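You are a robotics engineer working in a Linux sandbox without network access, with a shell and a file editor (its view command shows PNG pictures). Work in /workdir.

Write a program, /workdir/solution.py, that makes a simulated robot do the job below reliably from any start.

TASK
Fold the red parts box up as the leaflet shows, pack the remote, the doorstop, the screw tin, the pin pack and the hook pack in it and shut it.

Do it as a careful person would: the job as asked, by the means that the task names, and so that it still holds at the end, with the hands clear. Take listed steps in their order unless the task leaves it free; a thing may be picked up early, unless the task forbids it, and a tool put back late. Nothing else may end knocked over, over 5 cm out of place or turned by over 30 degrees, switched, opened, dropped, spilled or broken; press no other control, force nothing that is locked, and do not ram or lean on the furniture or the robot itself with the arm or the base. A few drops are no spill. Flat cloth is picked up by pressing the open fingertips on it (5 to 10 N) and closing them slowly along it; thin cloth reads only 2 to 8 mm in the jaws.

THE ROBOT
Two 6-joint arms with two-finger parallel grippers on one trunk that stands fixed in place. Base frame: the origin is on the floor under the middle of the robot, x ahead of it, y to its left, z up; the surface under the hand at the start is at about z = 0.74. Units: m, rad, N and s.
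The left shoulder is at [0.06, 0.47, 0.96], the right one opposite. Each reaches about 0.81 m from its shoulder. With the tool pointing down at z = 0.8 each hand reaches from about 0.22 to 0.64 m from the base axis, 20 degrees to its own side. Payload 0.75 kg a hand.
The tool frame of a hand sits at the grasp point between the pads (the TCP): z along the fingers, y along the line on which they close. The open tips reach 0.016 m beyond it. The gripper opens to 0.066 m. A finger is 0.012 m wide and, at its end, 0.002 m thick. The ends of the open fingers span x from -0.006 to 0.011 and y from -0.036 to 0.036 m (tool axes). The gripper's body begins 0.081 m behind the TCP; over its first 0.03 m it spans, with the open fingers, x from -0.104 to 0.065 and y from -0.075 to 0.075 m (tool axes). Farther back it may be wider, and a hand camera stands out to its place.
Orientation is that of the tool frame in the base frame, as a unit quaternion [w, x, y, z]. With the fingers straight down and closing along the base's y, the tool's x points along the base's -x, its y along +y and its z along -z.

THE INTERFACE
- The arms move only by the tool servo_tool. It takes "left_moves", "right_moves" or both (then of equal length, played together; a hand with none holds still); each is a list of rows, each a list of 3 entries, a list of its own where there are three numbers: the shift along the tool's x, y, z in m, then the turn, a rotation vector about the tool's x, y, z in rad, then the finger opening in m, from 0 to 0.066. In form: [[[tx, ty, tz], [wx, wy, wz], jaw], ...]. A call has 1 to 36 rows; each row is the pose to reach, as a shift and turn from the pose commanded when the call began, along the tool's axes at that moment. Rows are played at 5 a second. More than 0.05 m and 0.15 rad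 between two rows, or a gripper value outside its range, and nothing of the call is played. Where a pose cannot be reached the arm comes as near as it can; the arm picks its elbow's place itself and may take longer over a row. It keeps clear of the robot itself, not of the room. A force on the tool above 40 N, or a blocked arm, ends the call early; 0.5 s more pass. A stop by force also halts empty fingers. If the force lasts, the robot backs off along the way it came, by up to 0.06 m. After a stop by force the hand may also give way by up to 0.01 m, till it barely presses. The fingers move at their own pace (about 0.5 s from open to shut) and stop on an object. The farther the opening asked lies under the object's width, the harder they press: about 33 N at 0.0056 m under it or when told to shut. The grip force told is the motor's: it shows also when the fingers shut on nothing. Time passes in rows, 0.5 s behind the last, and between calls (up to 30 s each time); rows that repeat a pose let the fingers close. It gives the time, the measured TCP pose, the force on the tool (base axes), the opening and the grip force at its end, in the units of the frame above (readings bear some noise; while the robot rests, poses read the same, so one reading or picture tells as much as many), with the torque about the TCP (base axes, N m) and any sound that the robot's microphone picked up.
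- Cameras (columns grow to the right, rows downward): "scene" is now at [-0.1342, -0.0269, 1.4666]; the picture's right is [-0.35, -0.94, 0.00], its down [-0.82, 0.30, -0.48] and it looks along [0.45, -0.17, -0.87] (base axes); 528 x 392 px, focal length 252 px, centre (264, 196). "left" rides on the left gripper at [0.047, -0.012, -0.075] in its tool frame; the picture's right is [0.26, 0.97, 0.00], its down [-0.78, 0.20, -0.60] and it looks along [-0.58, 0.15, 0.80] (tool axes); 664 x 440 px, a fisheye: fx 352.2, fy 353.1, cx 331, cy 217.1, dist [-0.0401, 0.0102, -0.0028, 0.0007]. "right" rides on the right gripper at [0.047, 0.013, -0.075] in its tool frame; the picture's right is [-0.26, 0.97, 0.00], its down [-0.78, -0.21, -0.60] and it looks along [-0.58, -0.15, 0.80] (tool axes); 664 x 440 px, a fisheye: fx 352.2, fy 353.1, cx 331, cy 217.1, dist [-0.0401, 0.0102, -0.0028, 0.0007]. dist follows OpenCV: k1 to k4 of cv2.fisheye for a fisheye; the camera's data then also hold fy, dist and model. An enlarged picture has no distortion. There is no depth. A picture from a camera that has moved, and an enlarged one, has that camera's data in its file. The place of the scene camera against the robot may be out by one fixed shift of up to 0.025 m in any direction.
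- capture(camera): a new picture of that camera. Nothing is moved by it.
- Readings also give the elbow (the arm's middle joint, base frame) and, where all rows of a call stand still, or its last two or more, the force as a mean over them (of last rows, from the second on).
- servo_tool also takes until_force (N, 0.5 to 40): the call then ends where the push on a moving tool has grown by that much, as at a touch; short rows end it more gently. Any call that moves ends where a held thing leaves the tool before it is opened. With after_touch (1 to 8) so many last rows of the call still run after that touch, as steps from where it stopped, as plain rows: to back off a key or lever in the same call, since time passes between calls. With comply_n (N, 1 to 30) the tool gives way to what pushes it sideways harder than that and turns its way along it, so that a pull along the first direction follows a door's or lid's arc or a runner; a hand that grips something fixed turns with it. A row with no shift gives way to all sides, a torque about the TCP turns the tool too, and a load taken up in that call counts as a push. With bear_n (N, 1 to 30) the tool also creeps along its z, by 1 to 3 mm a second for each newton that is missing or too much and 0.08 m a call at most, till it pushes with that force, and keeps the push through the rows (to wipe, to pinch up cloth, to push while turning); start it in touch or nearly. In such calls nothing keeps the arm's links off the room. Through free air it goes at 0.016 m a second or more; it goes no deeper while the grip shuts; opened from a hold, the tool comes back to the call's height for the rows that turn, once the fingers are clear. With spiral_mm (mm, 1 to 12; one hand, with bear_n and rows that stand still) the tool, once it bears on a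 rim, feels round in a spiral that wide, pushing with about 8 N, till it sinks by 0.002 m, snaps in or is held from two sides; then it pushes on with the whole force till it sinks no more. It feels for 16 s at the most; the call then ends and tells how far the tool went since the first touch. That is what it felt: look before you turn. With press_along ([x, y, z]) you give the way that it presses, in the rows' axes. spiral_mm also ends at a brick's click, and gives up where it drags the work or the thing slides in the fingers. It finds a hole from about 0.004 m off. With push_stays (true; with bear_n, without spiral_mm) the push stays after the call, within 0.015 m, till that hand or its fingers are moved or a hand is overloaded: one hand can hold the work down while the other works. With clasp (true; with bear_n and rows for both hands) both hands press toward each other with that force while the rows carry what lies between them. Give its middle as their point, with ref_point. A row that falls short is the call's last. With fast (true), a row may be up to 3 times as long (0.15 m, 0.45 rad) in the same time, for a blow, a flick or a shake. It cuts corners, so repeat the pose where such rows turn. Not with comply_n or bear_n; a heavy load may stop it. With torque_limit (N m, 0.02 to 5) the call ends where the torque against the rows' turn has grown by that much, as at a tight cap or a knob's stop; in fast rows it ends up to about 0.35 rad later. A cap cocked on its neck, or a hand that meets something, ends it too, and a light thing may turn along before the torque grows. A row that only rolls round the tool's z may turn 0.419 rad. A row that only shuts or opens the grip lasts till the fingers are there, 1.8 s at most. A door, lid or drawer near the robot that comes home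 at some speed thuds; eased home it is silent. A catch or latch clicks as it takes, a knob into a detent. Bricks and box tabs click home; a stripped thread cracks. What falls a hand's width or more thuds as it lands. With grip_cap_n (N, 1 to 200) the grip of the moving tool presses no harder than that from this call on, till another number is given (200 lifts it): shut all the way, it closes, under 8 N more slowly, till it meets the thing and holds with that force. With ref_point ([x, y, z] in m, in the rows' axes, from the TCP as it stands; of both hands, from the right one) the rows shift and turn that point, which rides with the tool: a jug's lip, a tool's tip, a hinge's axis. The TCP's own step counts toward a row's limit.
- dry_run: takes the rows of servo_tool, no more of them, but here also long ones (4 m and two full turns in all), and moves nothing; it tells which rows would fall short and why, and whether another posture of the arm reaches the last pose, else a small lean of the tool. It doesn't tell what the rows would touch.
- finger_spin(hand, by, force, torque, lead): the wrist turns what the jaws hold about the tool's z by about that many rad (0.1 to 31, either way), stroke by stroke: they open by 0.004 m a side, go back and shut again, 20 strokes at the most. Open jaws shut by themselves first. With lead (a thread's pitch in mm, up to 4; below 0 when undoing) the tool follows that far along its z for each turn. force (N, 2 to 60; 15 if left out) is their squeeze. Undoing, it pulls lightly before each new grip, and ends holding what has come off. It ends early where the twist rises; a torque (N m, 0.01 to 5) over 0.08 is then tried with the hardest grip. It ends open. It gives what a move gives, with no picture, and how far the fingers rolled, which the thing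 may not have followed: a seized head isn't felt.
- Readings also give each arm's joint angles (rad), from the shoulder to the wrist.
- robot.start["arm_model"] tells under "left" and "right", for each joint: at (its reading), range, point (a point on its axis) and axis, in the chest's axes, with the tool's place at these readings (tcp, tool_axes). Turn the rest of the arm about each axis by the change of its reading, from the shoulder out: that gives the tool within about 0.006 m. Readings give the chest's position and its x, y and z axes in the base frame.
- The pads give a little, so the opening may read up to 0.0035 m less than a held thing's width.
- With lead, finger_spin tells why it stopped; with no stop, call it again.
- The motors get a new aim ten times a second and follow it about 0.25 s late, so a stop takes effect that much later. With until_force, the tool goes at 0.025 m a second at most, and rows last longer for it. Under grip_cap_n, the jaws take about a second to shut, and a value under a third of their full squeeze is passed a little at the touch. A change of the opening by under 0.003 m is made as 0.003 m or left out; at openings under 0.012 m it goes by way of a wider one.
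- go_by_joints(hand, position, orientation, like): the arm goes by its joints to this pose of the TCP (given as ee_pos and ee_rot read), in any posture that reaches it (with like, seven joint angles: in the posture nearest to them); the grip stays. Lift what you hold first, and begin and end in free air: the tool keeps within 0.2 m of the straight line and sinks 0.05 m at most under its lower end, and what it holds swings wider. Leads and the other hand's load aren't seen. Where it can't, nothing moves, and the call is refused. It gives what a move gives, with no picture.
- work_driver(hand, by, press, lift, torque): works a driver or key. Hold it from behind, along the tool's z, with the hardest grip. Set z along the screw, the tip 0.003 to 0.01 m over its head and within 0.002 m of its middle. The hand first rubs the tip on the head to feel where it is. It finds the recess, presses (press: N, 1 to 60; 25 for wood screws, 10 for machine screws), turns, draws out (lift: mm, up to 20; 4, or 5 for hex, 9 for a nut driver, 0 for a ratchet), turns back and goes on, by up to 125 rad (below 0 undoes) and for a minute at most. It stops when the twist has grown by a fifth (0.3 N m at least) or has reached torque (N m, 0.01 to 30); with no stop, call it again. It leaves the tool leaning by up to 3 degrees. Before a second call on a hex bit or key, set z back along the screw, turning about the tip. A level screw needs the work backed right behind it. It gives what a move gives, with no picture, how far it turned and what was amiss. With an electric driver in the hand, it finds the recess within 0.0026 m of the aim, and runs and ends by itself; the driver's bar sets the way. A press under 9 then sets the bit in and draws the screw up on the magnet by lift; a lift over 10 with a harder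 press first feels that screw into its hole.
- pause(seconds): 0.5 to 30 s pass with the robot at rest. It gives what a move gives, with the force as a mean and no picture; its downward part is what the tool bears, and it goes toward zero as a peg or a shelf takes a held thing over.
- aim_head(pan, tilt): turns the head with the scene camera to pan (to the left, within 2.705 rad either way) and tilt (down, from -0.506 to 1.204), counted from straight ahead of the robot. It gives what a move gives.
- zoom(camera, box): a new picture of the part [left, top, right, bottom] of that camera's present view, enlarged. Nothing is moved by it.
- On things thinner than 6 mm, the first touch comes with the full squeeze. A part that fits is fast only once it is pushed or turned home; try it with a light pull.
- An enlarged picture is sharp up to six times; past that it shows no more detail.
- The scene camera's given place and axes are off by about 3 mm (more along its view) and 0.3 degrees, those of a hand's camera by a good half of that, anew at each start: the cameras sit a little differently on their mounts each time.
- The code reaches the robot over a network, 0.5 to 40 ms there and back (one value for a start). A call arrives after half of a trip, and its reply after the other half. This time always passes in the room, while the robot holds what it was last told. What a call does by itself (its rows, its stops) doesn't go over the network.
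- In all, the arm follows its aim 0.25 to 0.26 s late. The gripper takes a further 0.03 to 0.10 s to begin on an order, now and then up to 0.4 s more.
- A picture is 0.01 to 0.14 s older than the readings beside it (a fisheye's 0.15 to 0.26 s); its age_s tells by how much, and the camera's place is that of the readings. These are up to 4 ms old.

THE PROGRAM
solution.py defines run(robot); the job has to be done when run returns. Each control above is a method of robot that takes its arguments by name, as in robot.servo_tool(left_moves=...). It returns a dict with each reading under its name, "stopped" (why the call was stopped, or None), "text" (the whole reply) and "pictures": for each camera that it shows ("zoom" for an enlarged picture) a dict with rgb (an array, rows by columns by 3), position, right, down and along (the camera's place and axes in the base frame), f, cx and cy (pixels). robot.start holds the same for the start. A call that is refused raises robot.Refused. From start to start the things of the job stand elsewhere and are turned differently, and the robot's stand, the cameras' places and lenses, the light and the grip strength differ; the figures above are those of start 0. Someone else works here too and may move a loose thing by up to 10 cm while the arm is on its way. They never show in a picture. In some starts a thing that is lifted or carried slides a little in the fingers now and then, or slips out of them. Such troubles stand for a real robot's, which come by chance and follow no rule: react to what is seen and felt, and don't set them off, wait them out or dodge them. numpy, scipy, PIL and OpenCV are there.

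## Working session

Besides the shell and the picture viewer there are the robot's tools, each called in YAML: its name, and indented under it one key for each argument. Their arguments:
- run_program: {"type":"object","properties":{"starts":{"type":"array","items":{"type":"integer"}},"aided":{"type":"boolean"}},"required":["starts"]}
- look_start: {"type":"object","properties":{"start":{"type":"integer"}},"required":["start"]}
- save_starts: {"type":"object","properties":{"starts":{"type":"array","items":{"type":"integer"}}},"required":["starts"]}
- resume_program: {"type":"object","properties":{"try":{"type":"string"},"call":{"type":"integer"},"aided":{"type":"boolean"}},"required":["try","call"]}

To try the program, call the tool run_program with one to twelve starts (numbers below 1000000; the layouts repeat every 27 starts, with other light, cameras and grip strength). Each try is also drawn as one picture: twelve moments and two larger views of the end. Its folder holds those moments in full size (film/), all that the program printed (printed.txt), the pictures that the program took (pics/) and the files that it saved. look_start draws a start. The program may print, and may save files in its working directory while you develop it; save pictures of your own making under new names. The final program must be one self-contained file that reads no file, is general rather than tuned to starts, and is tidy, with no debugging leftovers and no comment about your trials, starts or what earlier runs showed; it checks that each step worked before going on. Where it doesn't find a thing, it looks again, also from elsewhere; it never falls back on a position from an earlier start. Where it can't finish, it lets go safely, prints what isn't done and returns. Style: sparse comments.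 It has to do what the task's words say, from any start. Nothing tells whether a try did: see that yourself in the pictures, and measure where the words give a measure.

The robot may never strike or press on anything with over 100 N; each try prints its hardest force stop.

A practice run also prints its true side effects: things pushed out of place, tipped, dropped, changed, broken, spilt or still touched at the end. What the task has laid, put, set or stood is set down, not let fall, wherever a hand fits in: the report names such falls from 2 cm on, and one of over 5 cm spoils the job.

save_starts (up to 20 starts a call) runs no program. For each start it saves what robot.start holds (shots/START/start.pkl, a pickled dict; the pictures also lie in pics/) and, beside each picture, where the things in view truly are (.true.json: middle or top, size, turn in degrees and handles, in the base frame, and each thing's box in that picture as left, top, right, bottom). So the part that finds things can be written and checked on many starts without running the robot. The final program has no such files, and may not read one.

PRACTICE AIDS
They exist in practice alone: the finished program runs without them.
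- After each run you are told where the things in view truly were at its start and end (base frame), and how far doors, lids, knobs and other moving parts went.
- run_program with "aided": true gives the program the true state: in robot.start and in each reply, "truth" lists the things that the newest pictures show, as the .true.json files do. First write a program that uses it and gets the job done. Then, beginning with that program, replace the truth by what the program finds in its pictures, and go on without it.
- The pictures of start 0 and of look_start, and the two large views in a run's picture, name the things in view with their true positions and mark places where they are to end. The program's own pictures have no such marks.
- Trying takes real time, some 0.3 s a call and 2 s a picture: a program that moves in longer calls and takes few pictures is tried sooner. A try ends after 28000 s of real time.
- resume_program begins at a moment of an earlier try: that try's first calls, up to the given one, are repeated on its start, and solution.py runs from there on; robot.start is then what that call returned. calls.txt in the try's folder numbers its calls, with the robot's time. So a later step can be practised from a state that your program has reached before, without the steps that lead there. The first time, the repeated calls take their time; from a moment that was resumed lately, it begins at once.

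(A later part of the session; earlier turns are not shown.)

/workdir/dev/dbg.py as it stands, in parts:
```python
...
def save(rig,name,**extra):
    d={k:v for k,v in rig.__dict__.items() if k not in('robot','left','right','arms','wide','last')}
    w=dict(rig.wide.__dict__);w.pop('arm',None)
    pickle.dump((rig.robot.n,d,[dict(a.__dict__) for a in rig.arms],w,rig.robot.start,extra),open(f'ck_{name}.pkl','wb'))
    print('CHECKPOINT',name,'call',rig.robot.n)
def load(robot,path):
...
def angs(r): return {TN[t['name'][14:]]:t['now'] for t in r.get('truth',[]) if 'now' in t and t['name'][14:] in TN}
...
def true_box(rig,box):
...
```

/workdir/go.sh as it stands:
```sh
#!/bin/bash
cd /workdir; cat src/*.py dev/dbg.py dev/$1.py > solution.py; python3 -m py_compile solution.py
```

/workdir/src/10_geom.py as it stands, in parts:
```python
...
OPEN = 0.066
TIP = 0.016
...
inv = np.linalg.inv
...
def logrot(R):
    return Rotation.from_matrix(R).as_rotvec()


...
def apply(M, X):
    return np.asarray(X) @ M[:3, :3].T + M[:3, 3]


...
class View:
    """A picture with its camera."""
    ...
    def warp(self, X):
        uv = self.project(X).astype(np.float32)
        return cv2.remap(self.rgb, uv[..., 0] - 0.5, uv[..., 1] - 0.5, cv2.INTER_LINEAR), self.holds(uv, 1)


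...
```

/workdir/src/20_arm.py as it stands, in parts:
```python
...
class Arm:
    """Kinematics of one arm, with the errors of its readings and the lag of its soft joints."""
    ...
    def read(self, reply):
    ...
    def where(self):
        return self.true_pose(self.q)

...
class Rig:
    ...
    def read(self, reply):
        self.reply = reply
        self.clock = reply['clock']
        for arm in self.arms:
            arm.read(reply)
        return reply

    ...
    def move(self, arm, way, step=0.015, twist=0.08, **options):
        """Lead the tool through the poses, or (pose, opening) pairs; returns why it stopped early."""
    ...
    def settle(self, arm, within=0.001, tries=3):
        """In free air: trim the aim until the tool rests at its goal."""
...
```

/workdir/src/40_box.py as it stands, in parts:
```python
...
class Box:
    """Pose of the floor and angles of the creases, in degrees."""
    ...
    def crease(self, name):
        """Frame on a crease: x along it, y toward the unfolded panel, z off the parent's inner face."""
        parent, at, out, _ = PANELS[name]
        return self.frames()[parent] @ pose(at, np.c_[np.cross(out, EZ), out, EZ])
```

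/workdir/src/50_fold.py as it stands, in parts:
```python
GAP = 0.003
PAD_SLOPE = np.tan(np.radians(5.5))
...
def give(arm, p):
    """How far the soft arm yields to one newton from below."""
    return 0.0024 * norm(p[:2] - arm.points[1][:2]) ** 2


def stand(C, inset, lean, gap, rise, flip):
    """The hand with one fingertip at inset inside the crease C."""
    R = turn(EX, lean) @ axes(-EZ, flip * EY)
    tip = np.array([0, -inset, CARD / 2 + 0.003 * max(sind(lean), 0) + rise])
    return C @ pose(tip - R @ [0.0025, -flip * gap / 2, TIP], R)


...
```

resume_program:
  try: "007_start4"
  call: 33
  aided: true

```text
start 4: the program ran to its end; ended at 99 s after 39 calls; force stops 0; side effects: none; picture: runs/020_start4/film.png
truly, at the start (base frame, m): red parts box middle [0.404, -0.175, 0.741], turned 174.0 degrees; remote middle [0.368, 0.081, 0.749], turned 91.0 degrees; red parts box inside top [0.404, -0.177, 0.743], turned 174.0 degrees; doorstop middle [0.33, 0.168, 0.751], turned -145.0 degrees; screw tin middle [0.478, 0.163, 0.75], turned -118.0 degrees; pin pack middle [0.584, 0.048, 0.75], turned 72.0 degrees; hook pack middle [0.697, 0.181, 0.75], turned 92.0 degrees; red parts box right side middle [0.277, -0.162, 0.741], turned to 0.0 degrees (shut 90.0, open 0.0); red parts box right front ear middle [0.289, -0.045, 0.741], turned to -0.0 degrees (shut 90.0, open 0.0); red parts box front wall middle [0.416, -0.057, 0.741], turned to -0.0 degrees (shut 90.0, open 0.0); red parts box right back ear middle [0.265, -0.279, 0.741], turned to 0.0 degrees (shut 90.0, open 0.0); red parts box back wall middle [0.393, -0.293, 0.741], turned to -0.0 degrees (shut 90.0, open 0.0); red parts box wall top middle [0.419, -0.027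, 0.741], turned to -0.0 degrees (shut 90.0, open 0.0); red parts box inner wall middle [0.422, 0.002, 0.741], turned to -0.0 degrees (shut 90.0, open 0.0); red parts box left side middle [0.532, -0.188, 0.741], turned to 0.0 degrees (shut 90.0, open 0.0); red parts box left front ear middle [0.544, -0.071, 0.741], turned to -0.0 degrees (shut 90.0, open 0.0)
truly, at the end (base frame, m): red parts box middle [0.433, -0.164, 0.742], turned 173.0 degrees; remote middle [0.368, 0.081, 0.749], turned 91.0 degrees; red parts box inside top [0.432, -0.166, 0.743], turned 173.0 degrees; doorstop middle [0.33, 0.168, 0.751], turned -145.0 degrees; screw tin middle [0.478, 0.163, 0.75], turned -118.0 degrees; pin pack middle [0.584, 0.048, 0.75], turned 72.0 degrees; hook pack middle [0.697, 0.181, 0.75], turned 92.0 degrees; red parts box right side middle [0.305, -0.149, 0.742], turned to 0.0 degrees (shut 90.0, open 0.0); red parts box right back ear middle [0.291, -0.266, 0.742], turned to 0.6 degrees (shut 90.0, open 0.0); red parts box right front ear middle [0.32, -0.032, 0.742], turned to 0.2 degrees (shut 90.0, open 0.0); red parts box back wall middle [0.418, -0.282, 0.742], turned to -0.0 degrees (shut 90.0, open 0.0); red parts box front wall middle [0.447, -0.047, 0.742], turned to 0.0 degrees (shut 90.0, open 0.0); red parts box wall top middle [0.45, -0.017, 0.742], turned to 0.0 degrees (shut 90.0, open 0.0); red parts box inner wall middle [0.454, 0.012, 0.742], turned to 0.0 degrees (shut 90.0, open 0.0); red parts box right lid wing middle [0.288, -0.383, 0.742], turned to 0.0 degrees (shut 90.0, open 0.0); red parts box left side middle [0.56, -0.18, 0.742], turned to 0.0 degrees (shut 90.0, open 0.0)
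truly, parts that move: red parts box right side turns from 90 (shut) to 0 (open) degrees: 0 at the start, -0.1 to 0.2 on the way, 0 at the end; red parts box right front ear turns from 90 (shut) to 0 (open) degrees: -0 at the start, -0 to 0.2 on the way, 0.2 at the end; red parts box front wall turns from 90 (shut) to 0 (open) degrees: -0 at the start, -0 to -0 on the way, 0 at the end; red parts box right back ear turns from 90 (shut) to 0 (open) degrees: 0 at the start, 0 to 0.6 on the way, 0.6 at the end; red parts box back wall turns from 90 (shut) to 0 (open) degrees: -0 at the start, -0 to -0 on the way, -0 at the end; red parts box wall top turns from 90 (shut) to 0 (open) degrees: -0 at the start, -0 to -0 on the way, 0 at the end; red parts box inner wall turns from 90 (shut) to 0 (open) degrees: -0 at the start, -0 to -0 on the way, 0 at the end; red parts box left side turns from 90 (shut) to 0 (open) degrees: 0 at the start, 0 to 0 on the way, 0 at the end
ch                  anchor [  2.9 -11.4  -0.8] rot [-0.1 -0.4 -0.2] Fz 15.5 w 0.0655 0.1 | [0.407, -0.173, 0.742] -6/0 
pinch 0.0608           anchor [  4.6 -12.5  -0.8] rot [-0.2 -0.7 -0.2] Fz 14.4 w 0.0641 6.7 | [0.409, -0.171, 0.741] -6/0 
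want 32/24/0.0580      anchor [  4.8 -10.3   0.3] rot [-0.5 -1.   0.3] Fz 6.7 w 0.0518 0.0 | [0.408, -0.171, 0.741] -6/0 
want 60/48/0.0531      anchor [ 4.1 -9.3  1.7] rot [-0.1 -0.8  0.6] Fz 6.4 w 0.0482 0.0 | [0.408, -0.171, 0.741] -6/0 
left                   anchor [-0.3 -7.3 75.6] rot [ 0.1 -0.   0.2] Fz -6.5 w 0.0638 0.2 | [0.408, -0.172, 0.742] -6/0 
touch                  anchor [ 1.3 -9.7  1.4] rot [-0.  -0.2  0.9] Fz 26.3 w 0.0644 2.0 | [0.409, -0.17, 0.742] -6/0 
pinch 0.0608           anchor [ 6.1 -3.8  1.4] rot [-0.2 -0.4  1.5] Fz 22.1 w 0.0535 3.4 | [0.414, -0.166, 0.742] -6/0 nbe=1
want 32/24/0.0580      anchor [ 6.6 -4.8  0.3] rot [ 0.2 -1.   1.2] Fz 7.9 w 0.0535 0.0 | [0.416, -0.167, 0.741] -6/0 nbe=1
want 60/47/0.0530      anchor [ 3.8 -7.5  1.9] rot [-0.1 -0.9  0.5] Fz 6.1 w 0.0462 0.0 | [0.417, -0.168, 0.741] -6/0 nbe=1
left                   anchor [-2.7 -6.4 74.4] rot [0.5 0.7 0.2] Fz -5.3 w 0.0638 0.1 | [0.418, -0.169, 0.742] -6/0 nbe=1
touch                  anchor [  3.6 -12.5   2. ] rot [-0.5 -0.5  0.4] Fz 23.1 w 0.0647 1.5 | [0.419, -0.168, 0.742] -6/0 nbe=1
pinch 0.0608           anchor [ 7.2 -4.8  1.3] rot [-0.2 -0.6  1.1] Fz 21.3 w 0.0535 2.1 | [0.423, -0.165, 0.742] -6/0 nbe=1
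want 32/24/0.0580      anchor [ 6.9 -5.1  0.4] rot [-0.1 -0.9  0.6] Fz 6.7 w 0.0504 0.0 | [0.424, -0.166, 0.741] -6/0 nbe=1
want 60/48/0.0531      anchor [ 5.  -7.4  2. ] rot [-0.2 -0.9  0.6] Fz 5.5 w 0.0465 0.1 | [0.425, -0.167, 0.741] -6/0 nbe=1
left                   anchor [-1.9 -8.  75.2] rot [ 0.4  0.6 -0. ] Fz -6.6 w 0.0661 0.0 | [0.427, -0.168, 0.742] -6/0 nbe=1
touch                  anchor [  0.8 -10.7  -0.8] rot [-0.2 -0.3 -0.2] Fz 21.7 w 0.0658 0.2 | [0.429, -0.166, 0.741] -7/0 nbe=1
pinch 0.0608           anchor [  5.  -12.5  -0.7] rot [-0.2 -0.6 -0.1] Fz 16.5 w 0.0627 7.0 | [0.433, -0.164, 0.741] -7/0 nbe=1
want 32/24/0.0580      anchor [  5.2 -10.4   0.2] rot [-0.5 -1.3  0.2] Fz 8.0 w 0.0521 0.0 | [0.432, -0.163, 0.741] -7/0 nbe=1
want 60/48/0.0531      anchor [ 4.2 -9.4  1.6] rot [ 0.2 -0.9  0.2] Fz 9.1 w 0.0479 0.0 | [0.432, -0.164, 0.741] -7/0 nbe=1
left                   anchor [-1.7 -8.4 75.1] rot [ 0.3  0.2 -0.2] Fz -6.0 w 0.0658 0.1 | [0.433, -0.164, 0.742] -7/0 nbe=1
CHECKPOINT near call 72
```

```bash
cd /workdir; cat > dev/e8.py <<'E'
def run(robot):
    rig,e=load(robot,'/workdir/runs/007_start4/ck_cal.pkl');L,R=arm_=rig.arms;box=Box(e['B']);arm=R;flip=-1;wide=OPEN+GAP
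    def trial(tilt,F,cap,rate,inset=.004,jaw=0):
        true_box(rig,box);C=box.crease('near')
        rig.move(arm,[(stand(C,inset,tilt,wide,.012,flip),OPEN)]*3,step=.01,grip_cap_n=200);rig.settle(arm)
        sink=-.0015-F*give(arm,C[:3,3])
        rig.move(arm,[stand(C,inset,tilt,wide,sink,flip)],step=.002)
        z0=apply(inv(C)@arm.where(),[.0025,-flip*(arm.width+GAP)/2,TIP]);f0=arm.force[2]
        arm.jaw=jaw
        rig.move(arm,[stand(C,inset,tilt,.063,sink,flip)]*4,grip_cap_n=cap);w=arm.width;sq=arm.squeeze
        t0=np.degrees(logrot(arm.where()[:3,:3]@arm.goal[:3,:3].T))@C[:3,0]+tilt
        rig.move(arm,[stand(C,inset,10,.063,sink,flip)],twist=np.radians(rate))
        print(f"tilt {tilt} ({t0:.1f}) F {F} ({f0:.0f}) cap {cap} rate {rate} jaw {jaw}: anchor {np.round(z0[1:]*1000,1)} w {w} {sq} -> w {arm.width} Fz {arm.force[2]} wall {angs(rig.reply)['near']:.1f}")
        rig.move(arm,[(stand(C,inset,4,wide,sink/2,flip),OPEN)]*2,grip_cap_n=200)
        rig.move(arm,[stand(C,inset,0,wide,.015,flip)])
    for tilt in (-1.2,-1.8,-2.4,-3,-3.6): trial(tilt,24,8,1.5,jaw=.05)
    for F in (12,18): trial(-2.2,F,8,1.5,jaw=.05)
    for cap in (5,12): trial(-2.2,24,cap,1.5,jaw=.05)
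    for rate in (.7,3,5): trial(-2.2,24,8,rate,jaw=.05)
    trial(-2.2,24,8,1.5)
E
./go.sh e8
```

```text
(no output)
```

resume_program:
  try: "007_start4"
  call: 33
  aided: true

```text
start 4: the program ran to its end; ended at 175 s after 109 calls; force stops 1, the hardest at 41 N; side effects: none; picture: runs/021_start4/film.png
truly, at the start (base frame, m): red parts box middle [0.404, -0.175, 0.741], turned 174.0 degrees; remote middle [0.368, 0.081, 0.749], turned 91.0 degrees; red parts box inside top [0.404, -0.177, 0.743], turned 174.0 degrees; doorstop middle [0.33, 0.168, 0.751], turned -145.0 degrees; screw tin middle [0.478, 0.163, 0.75], turned -118.0 degrees; pin pack middle [0.584, 0.048, 0.75], turned 72.0 degrees; hook pack middle [0.697, 0.181, 0.75], turned 92.0 degrees; red parts box right side middle [0.277, -0.162, 0.741], turned to 0.0 degrees (shut 90.0, open 0.0); red parts box right front ear middle [0.289, -0.045, 0.741], turned to -0.0 degrees (shut 90.0, open 0.0); red parts box front wall middle [0.416, -0.057, 0.741], turned to -0.0 degrees (shut 90.0, open 0.0); red parts box right back ear middle [0.265, -0.279, 0.741], turned to 0.0 degrees (shut 90.0, open 0.0); red parts box back wall middle [0.393, -0.293, 0.741], turned to -0.0 degrees (shut 90.0, open 0.0); red parts box wall top middle [0.419, -0.027, 0.741], turned to -0.0 degrees (shut 90.0, open 0.0); red parts box inner wall middle [0.422, 0.002, 0.741], turned to -0.0 degrees (shut 90.0, open 0.0); red parts box left side middle [0.532, -0.188, 0.741], turned to 0.0 degrees (shut 90.0, open 0.0); red parts box left front ear middle [0.544, -0.071, 0.741], turned to -0.0 degrees (shut 90.0, open 0.0)
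truly, at the end (base frame, m): red parts box middle [0.46, -0.169, 0.742], turned 167.0 degrees; remote middle [0.368, 0.081, 0.749], turned 91.0 degrees; red parts box inside top [0.46, -0.171, 0.743], turned 167.0 degrees; doorstop middle [0.33, 0.168, 0.751], turned -145.0 degrees; screw tin middle [0.478, 0.163, 0.75], turned -118.0 degrees; pin pack middle [0.584, 0.048, 0.75], turned 72.0 degrees; hook pack middle [0.697, 0.181, 0.75], turned 92.0 degrees; red parts box right side middle [0.335, -0.139, 0.742], turned to 0.0 degrees (shut 90.0, open 0.0); red parts box right back ear middle [0.308, -0.254, 0.742], turned to 0.1 degrees (shut 90.0, open 0.0); red parts box right front ear middle [0.363, -0.025, 0.742], turned to 0.0 degrees (shut 90.0, open 0.0); red parts box back wall middle [0.432, -0.284, 0.742], turned to -0.0 degrees (shut 90.0, open 0.0); red parts box front wall middle [0.487, -0.054, 0.742], turned to 0.0 degrees (shut 90.0, open 0.0); red parts box wall top middle [0.494, -0.025, 0.742], turned to 0.0 degrees (shut 90.0, open 0.0); red parts box inner wall middle [0.501, 0.004, 0.742], turned to 0.0 degrees (shut 90.0, open 0.0); red parts box right lid wing middle [0.291, -0.37, 0.742], turned to 0.0 degrees (shut 90.0, open 0.0); red parts box left side middle [0.585, -0.199, 0.742], turned to 0.0 degrees (shut 90.0, open 0.0)
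truly, parts that move: red parts box right side turns from 90 (shut) to 0 (open) degrees: 0 at the start, 0 to 13.7 on the way, 0 at the end; red parts box right front ear turns from 90 (shut) to 0 (open) degrees: -0 at the start, -0 to -0 on the way, 0 at the end; red parts box front wall turns from 90 (shut) to 0 (open) degrees: -0 at the start, -0 to -0 on the way, 0 at the end; red parts box right back ear turns from 90 (shut) to 0 (open) degrees: 0 at the start, 0 to 0.1 on the way, 0.1 at the end; red parts box back wall turns from 90 (shut) to 0 (open) degrees: -0 at the start, -0 to -0 on the way, -0 at the end; red parts box wall top turns from 90 (shut) to 0 (open) degrees: -0 at the start, -0 to -0 on the way, 0 at the end; red parts box inner wall turns from 90 (shut) to 0 (open) degrees: -0 at the start, -0 to -0 on the way, 0 at the end; red parts box left side turns from 90 (shut) to 0 (open) degrees: 0 at the start, 0 to 0 on the way, 0 at the end
tilt -1.2 (-1.8) F 24 (23) cap 8 rate 1.5 jaw 0.05: anchor [-4.2 -0.7] w 0.0591 7.2 -> w 0.0588 Fz 19.1 wall 13.2
tilt -1.8 (-2.4) F 24 (23) cap 8 rate 1.5 jaw 0.05: anchor [-5.  -0.8] w 0.0605 7.2 -> w 0.0599 Fz 18.2 wall 13.7
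tilt -2.4 (-2.6) F 24 (28) cap 8 rate 1.5 jaw 0.05: anchor [-3.4 -0.6] w 0.0599 5.0 -> w 0.0557 Fz 16.4 wall 12.7
tilt -3 (-3.1) F 24 (28) cap 8 rate 1.5 jaw 0.05: anchor [-4.6  0.4] w 0.0582 4.9 -> w 0.0498 Fz 14.5 wall 0.8
STOP 74 servo_tool stopped in row 4 (right hand): the force on the tool passed its limit at 41 N (the readings are from after the stop); the commanded pose is now the measured one
tilt -3.6 (-3.6) F 24 (32) cap 8 rate 1.5 jaw 0.05: anchor [-3.8  0.5] w 0.0591 0.7 -> w 0.0501 Fz 2.0 wall 0.8
tilt -2.2 (-2.8) F 12 (16) cap 8 rate 1.5 jaw 0.05: anchor [-4.8 -0.8] w 0.0554 4.5 -> w 0.0512 Fz 5.8 wall 0.3
tilt -2.2 (-2.5) F 18 (20) cap 8 rate 1.5 jaw 0.05: anchor [-4.2 -1. ] w 0.0591 7.2 -> w 0.0585 Fz 15.2 wall 13.7
tilt -2.2 (-2.7) F 24 (24) cap 5 rate 1.5 jaw 0.05: anchor [-6.3 -0.4] w 0.0633 3.9 -> w 0.0585 Fz 15.4 wall 12.8
tilt -2.2 (-2.6) F 24 (25) cap 12 rate 1.5 jaw 0.05: anchor [-3.7 -0.8] w 0.056 10.0 -> w 0.0554 Fz 15.2 wall 13.2
tilt -2.2 (-2.6) F 24 (26) cap 8 rate 0.7 jaw 0.05: anchor [-4.8 -0.7] w 0.0596 5.6 -> w 0.0568 Fz 14.3 wall 13.2
tilt -2.2 (-2.6) F 24 (25) cap 8 rate 3 jaw 0.05: anchor [-4.9 -0.8] w 0.0594 6.6 -> w 0.0568 Fz 13.9 wall 13.4
tilt -2.2 (-2.7) F 24 (26) cap 8 rate 5 jaw 0.05: anchor [-4.8 -0.8] w 0.0585 4.6 -> w 0.0557 Fz 16.6 wall 13.1
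tilt -2.2 (-2.6) F 24 (27) cap 8 rate 1.5 jaw 0: anchor [-4.4 -0.6] w 0.0588 4.9 -> w 0.0557 Fz 18.0 wall 13.1
```

```bash
cd /workdir; cat > /tmp/f.py <<'E'
import glob,pickle
from PIL import Image
for f in sorted(glob.glob('/workdir/src/*.py')): exec(open(f).read())
out=[]
for s,h in((0,'right'),(1,'left')):
    st=pickle.load(open(f'/workdir/shots/{s}/start.pkl','rb'));a=Arm(h,st);v=View(st['pictures'][h]);v.M=inv(a.reading)@v.M
    print(v.M[:3,3],v.f,v.c)
    row=[]
    for side in(-1,1):
        # view from the camera, drawn on the pad's plane
        z,x=np.meshgrid(np.arange(.024,-.036,-.00014),np.arange(-.03,.03,.00014),indexing='ij')
        X=np.stack([x,side*(.034+(TIP-z)*PAD_SLOPE),z],-1)
        im=np.ascontiguousarray((255*(v.warp(X)[0]/255.)**.5).astype(np.uint8))
        for t in np.arange(-.03,.03,.01):
            cv2.line(im,(int((t+.03)/.00014),0),(int((t+.03)/.00014),8),(0,0,255))
        for t in np.arange(.016,-.036,-.01): cv2.line(im,(0,int((.024-t)/.00014)),(8,int((.024-t)/.00014)),(0,0,255))
        row.append(im)
    row.append(cv2.resize(v.rgb,(int(664*im.shape[0]/440),im.shape[0])))
    out.append(np.concatenate(row,1))
Image.fromarray(np.concatenate(out)).save('/tmp/m.png')
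E
python3 /tmp/f.py
```

```text
[ 0.04735736  0.01247525 -0.07597742] [352.2 353.1] [331.  217.1]
[ 0.04644899 -0.01278237 -0.0750883 ] [352.2 353.1] [331.  217.1]
```

View /tmp/m.png

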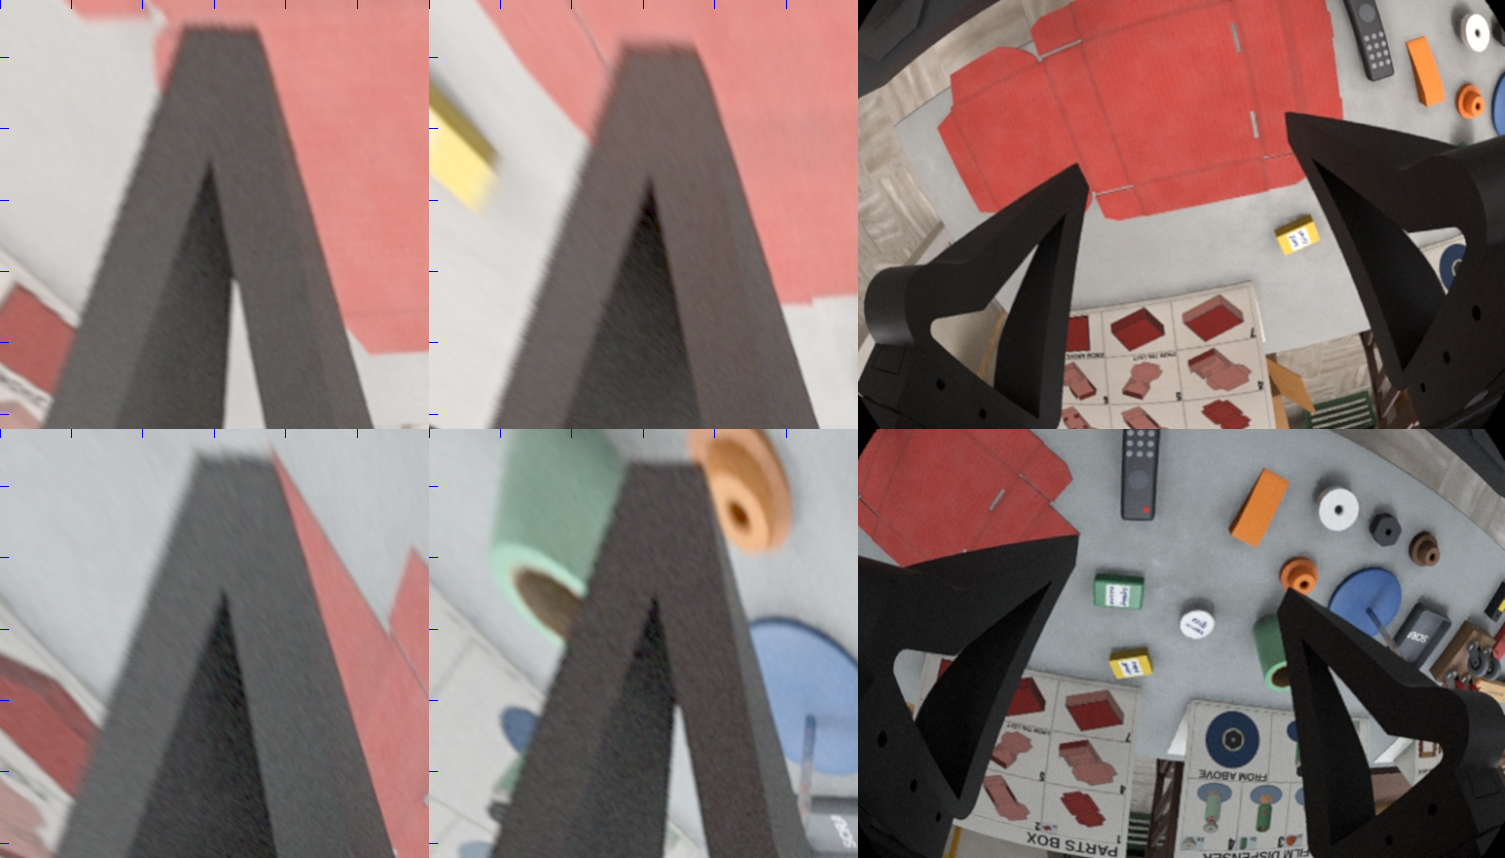

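```bash
cd /workdir && ls -la . src dev runs | head -100 && cat src/10_geom.py src/20_arm.py
```

```text
.:
total 88
drwxr-xr-x  9 agent agent  4096 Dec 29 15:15 .
drwxr-xr-x 22 root  root   4096 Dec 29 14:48 ..
drwxr-xr-x  2 agent agent  4096 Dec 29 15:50 __pycache__
drwxr-xr-x  2 agent agent  4096 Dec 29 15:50 dev
-rwxr-xr-x  1 agent agent   108 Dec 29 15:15 go.sh
-rwxr-xr-x  1 agent agent   243 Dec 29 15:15 last.sh
-rw-r--r--  1 agent agent   522 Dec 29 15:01 mont.py
drwxr-xr-x  2 agent agent  4096 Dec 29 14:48 pics
-rw-r--r--  1 agent agent  1590 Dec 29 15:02 rect.py
drwxr-xr-x 24 agent agent  4096 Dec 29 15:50 runs
drwxr-xr-x 22 agent agent  4096 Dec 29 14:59 shots
-rw-r--r--  1 agent agent 33180 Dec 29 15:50 solution.py
drwxr-xr-x  2 agent agent  4096 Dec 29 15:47 src
drwxr-xr-x  3 agent agent  4096 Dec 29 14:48 start0

dev:
total 576
drwxr-xr-x 2 agent agent   4096 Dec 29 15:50 .
drwxr-xr-x 9 agent agent   4096 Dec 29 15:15 ..
-rw-r--r-- 1 agent agent   4266 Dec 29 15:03 base.py
-rw-r--r-- 1 agent agent 519748 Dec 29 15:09 cal.pkl
-rw-r--r-- 1 agent agent   5998 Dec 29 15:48 dbg.py
-rw-r--r-- 1 agent agent   1666 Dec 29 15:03 e1.py
-rw-r--r-- 1 agent agent   1648 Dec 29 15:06 e2.py
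-rw-r--r-- 1 agent agent   2045 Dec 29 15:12 e3.py
-rw-r--r-- 1 agent agent    790 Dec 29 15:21 e4.py
-rw-r--r-- 1 agent agent   1163 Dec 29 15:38 e5.py
-rw-r--r-- 1 agent agent    807 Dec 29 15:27 e6.py
-rw-r--r-- 1 agent agent    316 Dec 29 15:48 e7.py
-rw-r--r-- 1 agent agent   1423 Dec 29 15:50 e8.py
-rw-r--r-- 1 agent agent   3095 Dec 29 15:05 fit1.py
-rw-r--r-- 1 agent agent   1302 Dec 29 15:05 kin.py
-rw-r--r-- 1 agent agent    633 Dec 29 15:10 poses.pkl

runs:
total 96
drwxr-xr-x 24 agent agent 4096 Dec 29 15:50 .
drwxr-xr-x  9 agent agent 4096 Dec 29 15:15 ..
drwxr-xr-x  4 agent agent 4096 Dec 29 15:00 002_start4
drwxr-xr-x  4 agent agent 4096 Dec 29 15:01 003_start9
drwxr-xr-x  4 agent agent 4096 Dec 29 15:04 004_start9
drwxr-xr-x  4 agent agent 4096 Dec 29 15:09 005_start18
drwxr-xr-x  4 agent agent 4096 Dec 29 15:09 005_start4
drwxr-xr-x  4 agent agent 4096 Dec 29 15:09 005_start9
drwxr-xr-x  4 agent agent 4096 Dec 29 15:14 006_start4
drwxr-xr-x  4 agent agent 4096 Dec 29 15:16 007_start4
drwxr-xr-x  4 agent agent 4096 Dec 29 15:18 008_start4
drwxr-xr-x  4 agent agent 4096 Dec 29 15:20 009_start4
drwxr-xr-x  4 agent agent 4096 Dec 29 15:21 010_start4
drwxr-xr-x  3 agent agent 4096 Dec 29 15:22 011_start4
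drwxr-xr-x  4 agent agent 4096 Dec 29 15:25 012_start4
drwxr-xr-x  4 agent agent 4096 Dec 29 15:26 013_start4
drwxr-xr-x  3 agent agent 4096 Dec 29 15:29 014_start4
drwxr-xr-x  4 agent agent 4096 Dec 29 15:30 015_start4
drwxr-xr-x  4 agent agent 4096 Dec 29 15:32 016_start4
drwxr-xr-x  4 agent agent 4096 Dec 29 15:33 017_start4
drwxr-xr-x  4 agent agent 4096 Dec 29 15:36 018_start4
drwxr-xr-x  4 agent agent 4096 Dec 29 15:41 019_start4
drwxr-xr-x  4 agent agent 4096 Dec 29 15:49 020_start4
drwxr-xr-x  4 agent agent 4096 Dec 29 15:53 021_start4

src:
total 48
drwxr-xr-x 2 agent agent 4096 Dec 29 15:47 .
drwxr-xr-x 9 agent agent 4096 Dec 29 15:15 ..
-rw-r--r-- 1 agent agent 4116 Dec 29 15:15 10_geom.py
-rw-r--r-- 1 agent agent 9300 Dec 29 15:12 20_arm.py
-rw-r--r-- 1 agent agent 5696 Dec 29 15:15 30_blank.py
-rw-r--r-- 1 agent agent 2402 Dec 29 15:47 40_box.py
-rw-r--r-- 1 agent agent 4245 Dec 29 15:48 50_fold.py
import cv2
import numpy as np
from scipy import ndimage
from scipy.spatial.transform import Rotation

TABLE = 0.74
OPEN = 0.066
TIP = 0.016
EX, EY, EZ = np.eye(3)
inv = np.linalg.inv
norm = np.linalg.norm


class Failed(Exception):
    pass


def skew(a):
    return np.array([[0, -a[2], a[1]], [a[2], 0, -a[0]], [-a[1], a[0], 0]])


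def rotvec(v):
    a = norm(v)
    if a < 1e-12:
        return np.eye(3)
    k = skew(np.asarray(v) / a)
    return np.eye(3) + np.sin(a) * k + (1 - np.cos(a)) * k @ k


def logrot(R):
    return Rotation.from_matrix(R).as_rotvec()


def turn(axis, degrees):
    return rotvec(np.asarray(axis, float) * np.radians(degrees))


def pose(p=(0, 0, 0), R=np.eye(3)):
    M = np.eye(4)
    M[:3, :3] = R
    M[:3, 3] = p
    return M


def about(point, axis, degrees):
    R = turn(axis, degrees)
    return pose(point - R @ point, R)


def apply(M, X):
    return np.asarray(X) @ M[:3, :3].T + M[:3, 3]


def unit(v):
    return np.asarray(v, float) / norm(v)


def axes(z, y):
    z = unit(z)
    y = unit(y - z * np.dot(y, z))
    return np.c_[np.cross(y, z), y, z]


def flat_pose(x, y, yaw):
    return pose([x, y, TABLE], rotvec([0, 0, yaw]))


def yaw_of(M):
    return np.arctan2(M[1, 0], M[0, 0])


def cosd(a):
    return np.cos(np.radians(a))


def sind(a):
    return np.sin(np.radians(a))


def wrap(a, period=2 * np.pi):
    return (a + period / 2) % period - period / 2


def fit(off, x, soft, steps=4):
    """Gauss-Newton on off(x) = (residuals, prior terms); residuals beyond soft count less."""
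    x = np.array(x, float)
    for _ in range(steps):
        r, prior = off(x)
        both = np.r_[r, prior]
        J = np.array([np.concatenate(off(x + d)) - both for d in np.eye(len(x)) * 1e-5]).T / 1e-5
        weight = np.r_[1 / (1 + (r / soft) ** 2), np.ones(len(prior))]
        information = J.T @ (J * weight[:, None])
        x -= np.linalg.solve(information + 1e-6 * np.eye(len(x)), J.T @ (weight * both))
    return x, off(x)[0], information


DOWN = axes(-EZ, EY)


class View:
    """A picture with its camera."""

    def __init__(self, pic):
        self.rgb = pic['rgb']
        U, _, V = np.linalg.svd(np.c_[pic['right'], pic['down'], pic['along']])
        self.M = pose(pic['position'], U @ V)
        self.f = np.array([pic['f'], pic.get('fy', pic['f'])])
        self.c = np.array([pic['cx'], pic['cy']])
        self.k = pic['dist'] if pic.get('model') == 'fisheye' else None
        f = self.rgb.astype(np.float32)
        self.lum = f.mean(2)
        self.red = cv2.GaussianBlur(f[..., 0] - (f[..., 1] + f[..., 2]) / 2, (0, 0), 0.7)

    def bend(self, t):
        k, t2 = self.k, t * t
        return t * (1 + t2 * (k[0] + t2 * (k[1] + t2 * (k[2] + t2 * k[3]))))

    def project(self, X, M=None):
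        M = self.M if M is None else M
        d = (X - M[:3, 3]) @ M[:3, :3]
        if self.k is None:
            s = 1 / np.maximum(d[..., 2], 1e-3)
        else:
            r = np.maximum(np.hypot(d[..., 0], d[..., 1]), 1e-9)
            s = self.bend(np.minimum(np.arctan2(r, d[..., 2]), 1.6)) / r
        return d[..., :2] * s[..., None] * self.f + self.c

    def rays(self, uv):
        m = (np.asarray(uv, float) - self.c) / self.f
        r = np.maximum(norm(m, axis=-1, keepdims=True), 1e-9)
        t = np.arctan(r) if self.k is None else r
        for _ in range(0 if self.k is None else 6):
            t = t + r - self.bend(t)
        return np.concatenate([m / r * np.sin(t), np.cos(t)], -1) @ self.M[:3, :3].T

    def on_plane(self, uv, z):
        d = self.rays(uv)
        return self.M[:3, 3] + d * (z - self.M[2, 3]) / d[..., 2:]

    def holds(self, uv, margin=0):
        h, w = self.lum.shape
        return (uv[..., 0] > margin) & (uv[..., 0] < w - margin) & (uv[..., 1] > margin) & (uv[..., 1] < h - margin)

    def warp(self, X):
        uv = self.project(X).astype(np.float32)
        return cv2.remap(self.rgb, uv[..., 0] - 0.5, uv[..., 1] - 0.5, cv2.INTER_LINEAR), self.holds(uv, 1)


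def sample(image, uv):
    return ndimage.map_coordinates(image, [uv[..., 1] - 0.5, uv[..., 0] - 0.5], order=1, mode='nearest')


JOINTS = [0, 1, 3, 4, 5, 6]
# Joint offsets, tool shift and turn, base shift and turn, sag under gravity.
ERROR_SPREAD = np.array([.02, .015, .015, .04, .04, .03] + [.003] * 3 + [.015] * 3 + [.01] * 3 + [.006] * 3
                        + [.03, .03, .12, .12])


class Arm:
    """Kinematics of one arm, with the errors of its readings and the lag of its soft joints."""

    def __init__(self, name, start):
        m = start['arm_model'][name]
        chest = np.array(start['chest position'])
        self.name = name
        self.at = np.array(m['at'])[JOINTS]
        self.points = np.array(m['point'])[JOINTS] + chest
        self.axes = np.array([unit(m['axis'][j]) for j in JOINTS])
        self.limits = np.array(m['range'])[JOINTS]
        self.cross = [(skew(a), skew(a) @ skew(a)) for a in self.axes]
        U, _, V = np.linalg.svd(np.array(m['tool_axes']).T)
        self.home = pose(np.array(m['tcp']) + chest, U @ V)
        self.error = np.zeros(len(ERROR_SPREAD))
        self.lag = np.array([[0, .0022], [.045, .012], [.026, .008], [.03, .003], [.035, .003], [0, .003]])
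        self.lag_notes = []
        self.slide = np.zeros(6)
        self.trim = np.zeros(6)
        self.read(start)
        self.jaw = min(max(self.width, 0), OPEN)
        self.restart()

    def read(self, reply):
        self.q = np.array(reply[self.name + '_joint angles'])[JOINTS]
        w, x, y, z = reply[self.name + '_ee_rot']
        self.reading = pose(reply[self.name + '_ee_pos'], Rotation.from_quat([x, y, z, w]).as_matrix())
        M, J, _, _ = self.chain(self.q)
        off = np.r_[self.reading[:3, 3] - M[:3, 3], 0.1 * logrot(self.reading[:3, :3] @ M[:3, :3].T)]
        J[3:] *= 0.1
        self.q = self.q + np.linalg.solve(J.T @ J + 0.03 * np.eye(6), J.T @ off)
        self.width = reply[self.name + '_grip_width']
        self.squeeze = reply[self.name + '_finger_force']
        self.force = np.array(reply[self.name + '_ft_force'])

    def restart(self):
        self.command = self.reading.copy()
        self.q_goal = self.q.copy()
        self.goal = self.where()

    def chain(self, q):
        R, p = np.eye(3), np.zeros(3)
        A, P = np.empty((6, 3)), np.empty((6, 3))
        for j, d in enumerate(q - self.at):
            A[j], P[j] = R @ self.axes[j], R @ self.points[j] + p
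            R = R @ (np.eye(3) + np.sin(d) * self.cross[j][0] + (1 - np.cos(d)) * self.cross[j][1])
            p = P[j] - R @ self.points[j]
        M = pose(p, R) @ self.home
        return M, np.r_[np.cross(A, M[:3, 3] - P).T, A.T], A, P

    def levers(self, q):
        M, _, A, P = self.chain(q)
        d = M[:3, 3] - 0.12 * M[:3, 2] - P
        d[1] = 0.7 * d[1] + 0.6 * (P[2] - P[1])
        return (A[:, 1] * d[:, 0] - A[:, 0] * d[:, 1]) * [0, 1, 1, 1, 1, 0]

    def true_pose(self, q, error=None, levers=None):
        e = self.error if error is None else error
        levers = self.levers(q) if levers is None else levers
        M = self.chain(q + e[:6] + np.r_[0, e[18:], 0] * levers)[0] @ pose(e[6:9], rotvec(e[9:12]))
        R = rotvec(e[15:18])
        return pose(e[12:15] + self.points[1] - R @ self.points[1], R) @ M

    def where(self):
        return self.true_pose(self.q)

    def solve(self, M, q):
        """Joint readings at which the tool truly is at M, and by how much that falls short."""
        for _ in range(40):
            F = self.true_pose(q)
            off = np.r_[M[:3, 3] - F[:3, 3], 0.3 * logrot(M[:3, :3] @ F[:3, :3].T)]
            miss = norm(off)
            if miss < 5e-5:
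                break
            J = self.chain(q + self.error[:6])[1]
            J[3:] *= 0.3
            step = np.linalg.solve(J.T @ J + (1e-6 + 0.02 * miss ** 2) * np.eye(6), J.T @ off)
            q = np.clip(q + step * min(1, 0.4 / abs(step).max()), self.limits[:, 0], self.limits[:, 1])
        return q, miss

    def aim(self, q, slide):
        return self.chain(q - self.lag[:, 0] * self.levers(q) + self.lag[:, 1] * slide + self.trim)[0]

    def note_lag(self):
        """Refit gravity sag and friction from where a free move came to rest."""
        X = np.c_[self.levers(self.q_goal), -self.slide]
        self.lag_notes.append((X, self.q - self.q_goal - self.trim + (X * self.lag).sum(1), self.lag.copy()))
        X, y, lags = map(np.array, zip(*self.lag_notes))
        weight = 0.004 / np.array([0.015, 0.003])
        for j in range(6):
            A = np.r_[X[:, j], np.diag(weight)]
            self.lag[j] = np.linalg.lstsq(A, np.r_[y[:, j], weight * lags[0, j]], rcond=None)[0]


def between(A, B, step, twist):
    d = logrot(A[:3, :3].T @ B[:3, :3])
    n = max(1, int(np.ceil(max(norm(B[:3, 3] - A[:3, 3]) / step, norm(d) / twist) - 1e-6)))
    return [pose(A[:3, 3] + (B[:3, 3] - A[:3, 3]) * k / n, A[:3, :3] @ rotvec(d * k / n)) for k in range(1, n + 1)]


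class Rig:
    """The robot, moved in true poses."""

    def __init__(self, robot):
        self.robot = robot
        self.left, self.right = self.arms = [Arm(name, robot.start) for name in ('left', 'right')]
        self.clock = robot.start['clock']
        self.scene_shift = np.eye(4)
        self.sounds = []

    def read(self, reply):
        self.reply = reply
        self.clock = reply['clock']
        for arm in self.arms:
            arm.read(reply)
        return reply

    def travel(self, arm, M, q):
        """Free move by the joints to M, in the posture nearest to q."""
        q, miss = arm.solve(M, q)
        if miss > 0.002:
            raise Failed('a pose is out of reach')
        arm.slide, arm.trim = np.clip((q - arm.q) / 0.02, -1, 1), np.zeros(6)
        aim = arm.aim(q, arm.slide)
        x, y, z, w = Rotation.from_matrix(aim[:3, :3]).as_quat()
        self.read(self.robot.go_by_joints(hand=arm.name, position=aim[:3, 3].tolist(), orientation=[w, x, y, z],
                                          like=np.insert(q, 2, 0).tolist()))
        arm.command, arm.goal, arm.q_goal = aim, M, q

    def plan(self, arm, way, step, twist):
        rows, A, jaw, q, slide = [], arm.goal, arm.jaw, arm.q_goal, arm.slide
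        for item in way:
            B, to_jaw = item if isinstance(item, tuple) else (item, jaw)
            line = between(A, B, step, twist)
            for k, M in enumerate(line):
                q_next, miss = arm.solve(M, q)
                if miss > 0.004:
                    raise Failed('a pose is out of reach')
                slide = np.clip(slide * 0.985 + (q_next - q) / 0.003, -1, 1)
                q = q_next
                rows.append((arm.aim(q, slide), jaw + (to_jaw - jaw) * (k + 1) / len(line), M, q, slide))
            A, jaw = B, to_jaw
        return rows

    def move(self, arm, way, step=0.015, twist=0.08, **options):
        """Lead the tool through the poses, or (pose, opening) pairs; returns why it stopped early."""
        rows = self.plan(arm, way, step, twist)
        for first in range(0, len(rows), 36):
            part, back = rows[first:first + 36], inv(arm.command)
            moves = [[(back @ r[0])[:3, 3].tolist(), logrot((back @ r[0])[:3, :3]).tolist(), float(r[1])] for r in part]
            reply = self.read(self.robot.servo_tool(**{arm.name + '_moves': moves}, **options))
            arm.command, arm.jaw, arm.goal, arm.q_goal, arm.slide = part[-1]
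            if reply['stopped']:
                arm.restart()
                return reply['stopped']

    def settle(self, arm, within=0.001, tries=3):
        """In free air: trim the aim until the tool rests at its goal."""
        for _ in range(tries):
            if norm(apply(arm.where(), EZ * TIP) - apply(arm.goal, EZ * TIP)) < within:
                return
            off = arm.q_goal - arm.q
            arm.trim = np.clip(arm.trim + 0.8 * off, -0.02, 0.02)
            arm.slide = np.clip(arm.slide + off / 0.003, -1, 1)
            self.move(arm, [arm.goal])

    def hand_view(self, arm):
        view = View(self.robot.capture(camera=arm.name)['pictures'][arm.name])
        view.arm, view.q = arm, arm.q.copy()
        view.mount = inv(arm.chain(arm.q)[0]) @ view.M
        view.M = arm.where() @ view.mount
        return view

    def aim_head(self, X):
        d = X - self.robot.start['pictures']['scene']['position']
        self.read(self.robot.aim_head(pan=float(np.arctan2(d[1], d[0])), tilt=float(np.arctan2(-d[2], norm(d[:2])))))
        return self.scene_view()

    def scene_view(self):
        self.wide = View(self.robot.capture(camera='scene')['pictures']['scene'])
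        self.wide.M = self.scene_shift @ self.wide.M
        self.wide.given = inv(self.scene_shift) @ self.wide.M
        return self.wide

    def zoom(self, X, margin=4):
        """Enlarged scene picture that holds the points X."""
        uv = self.wide.project(np.asarray(X), self.scene_shift @ self.wide.given)
        h, w = self.wide.lum.shape
        half = min(max(np.max(np.ptp(uv, axis=0) / [w, h]) / 2 + margin / w, 1 / 12), 0.5) * np.array([w, h])
        middle = np.clip((uv.min(0) + uv.max(0)) / 2, half, [w, h] - half)
        self.last = self.robot.zoom(camera='scene', box=[int(round(v)) for v in (*(middle - half), *(middle + half))])
        view = View(self.last['pictures']['zoom'])
        view.arm, view.given = None, view.M
        view.M = self.scene_shift @ view.M
        return view
```

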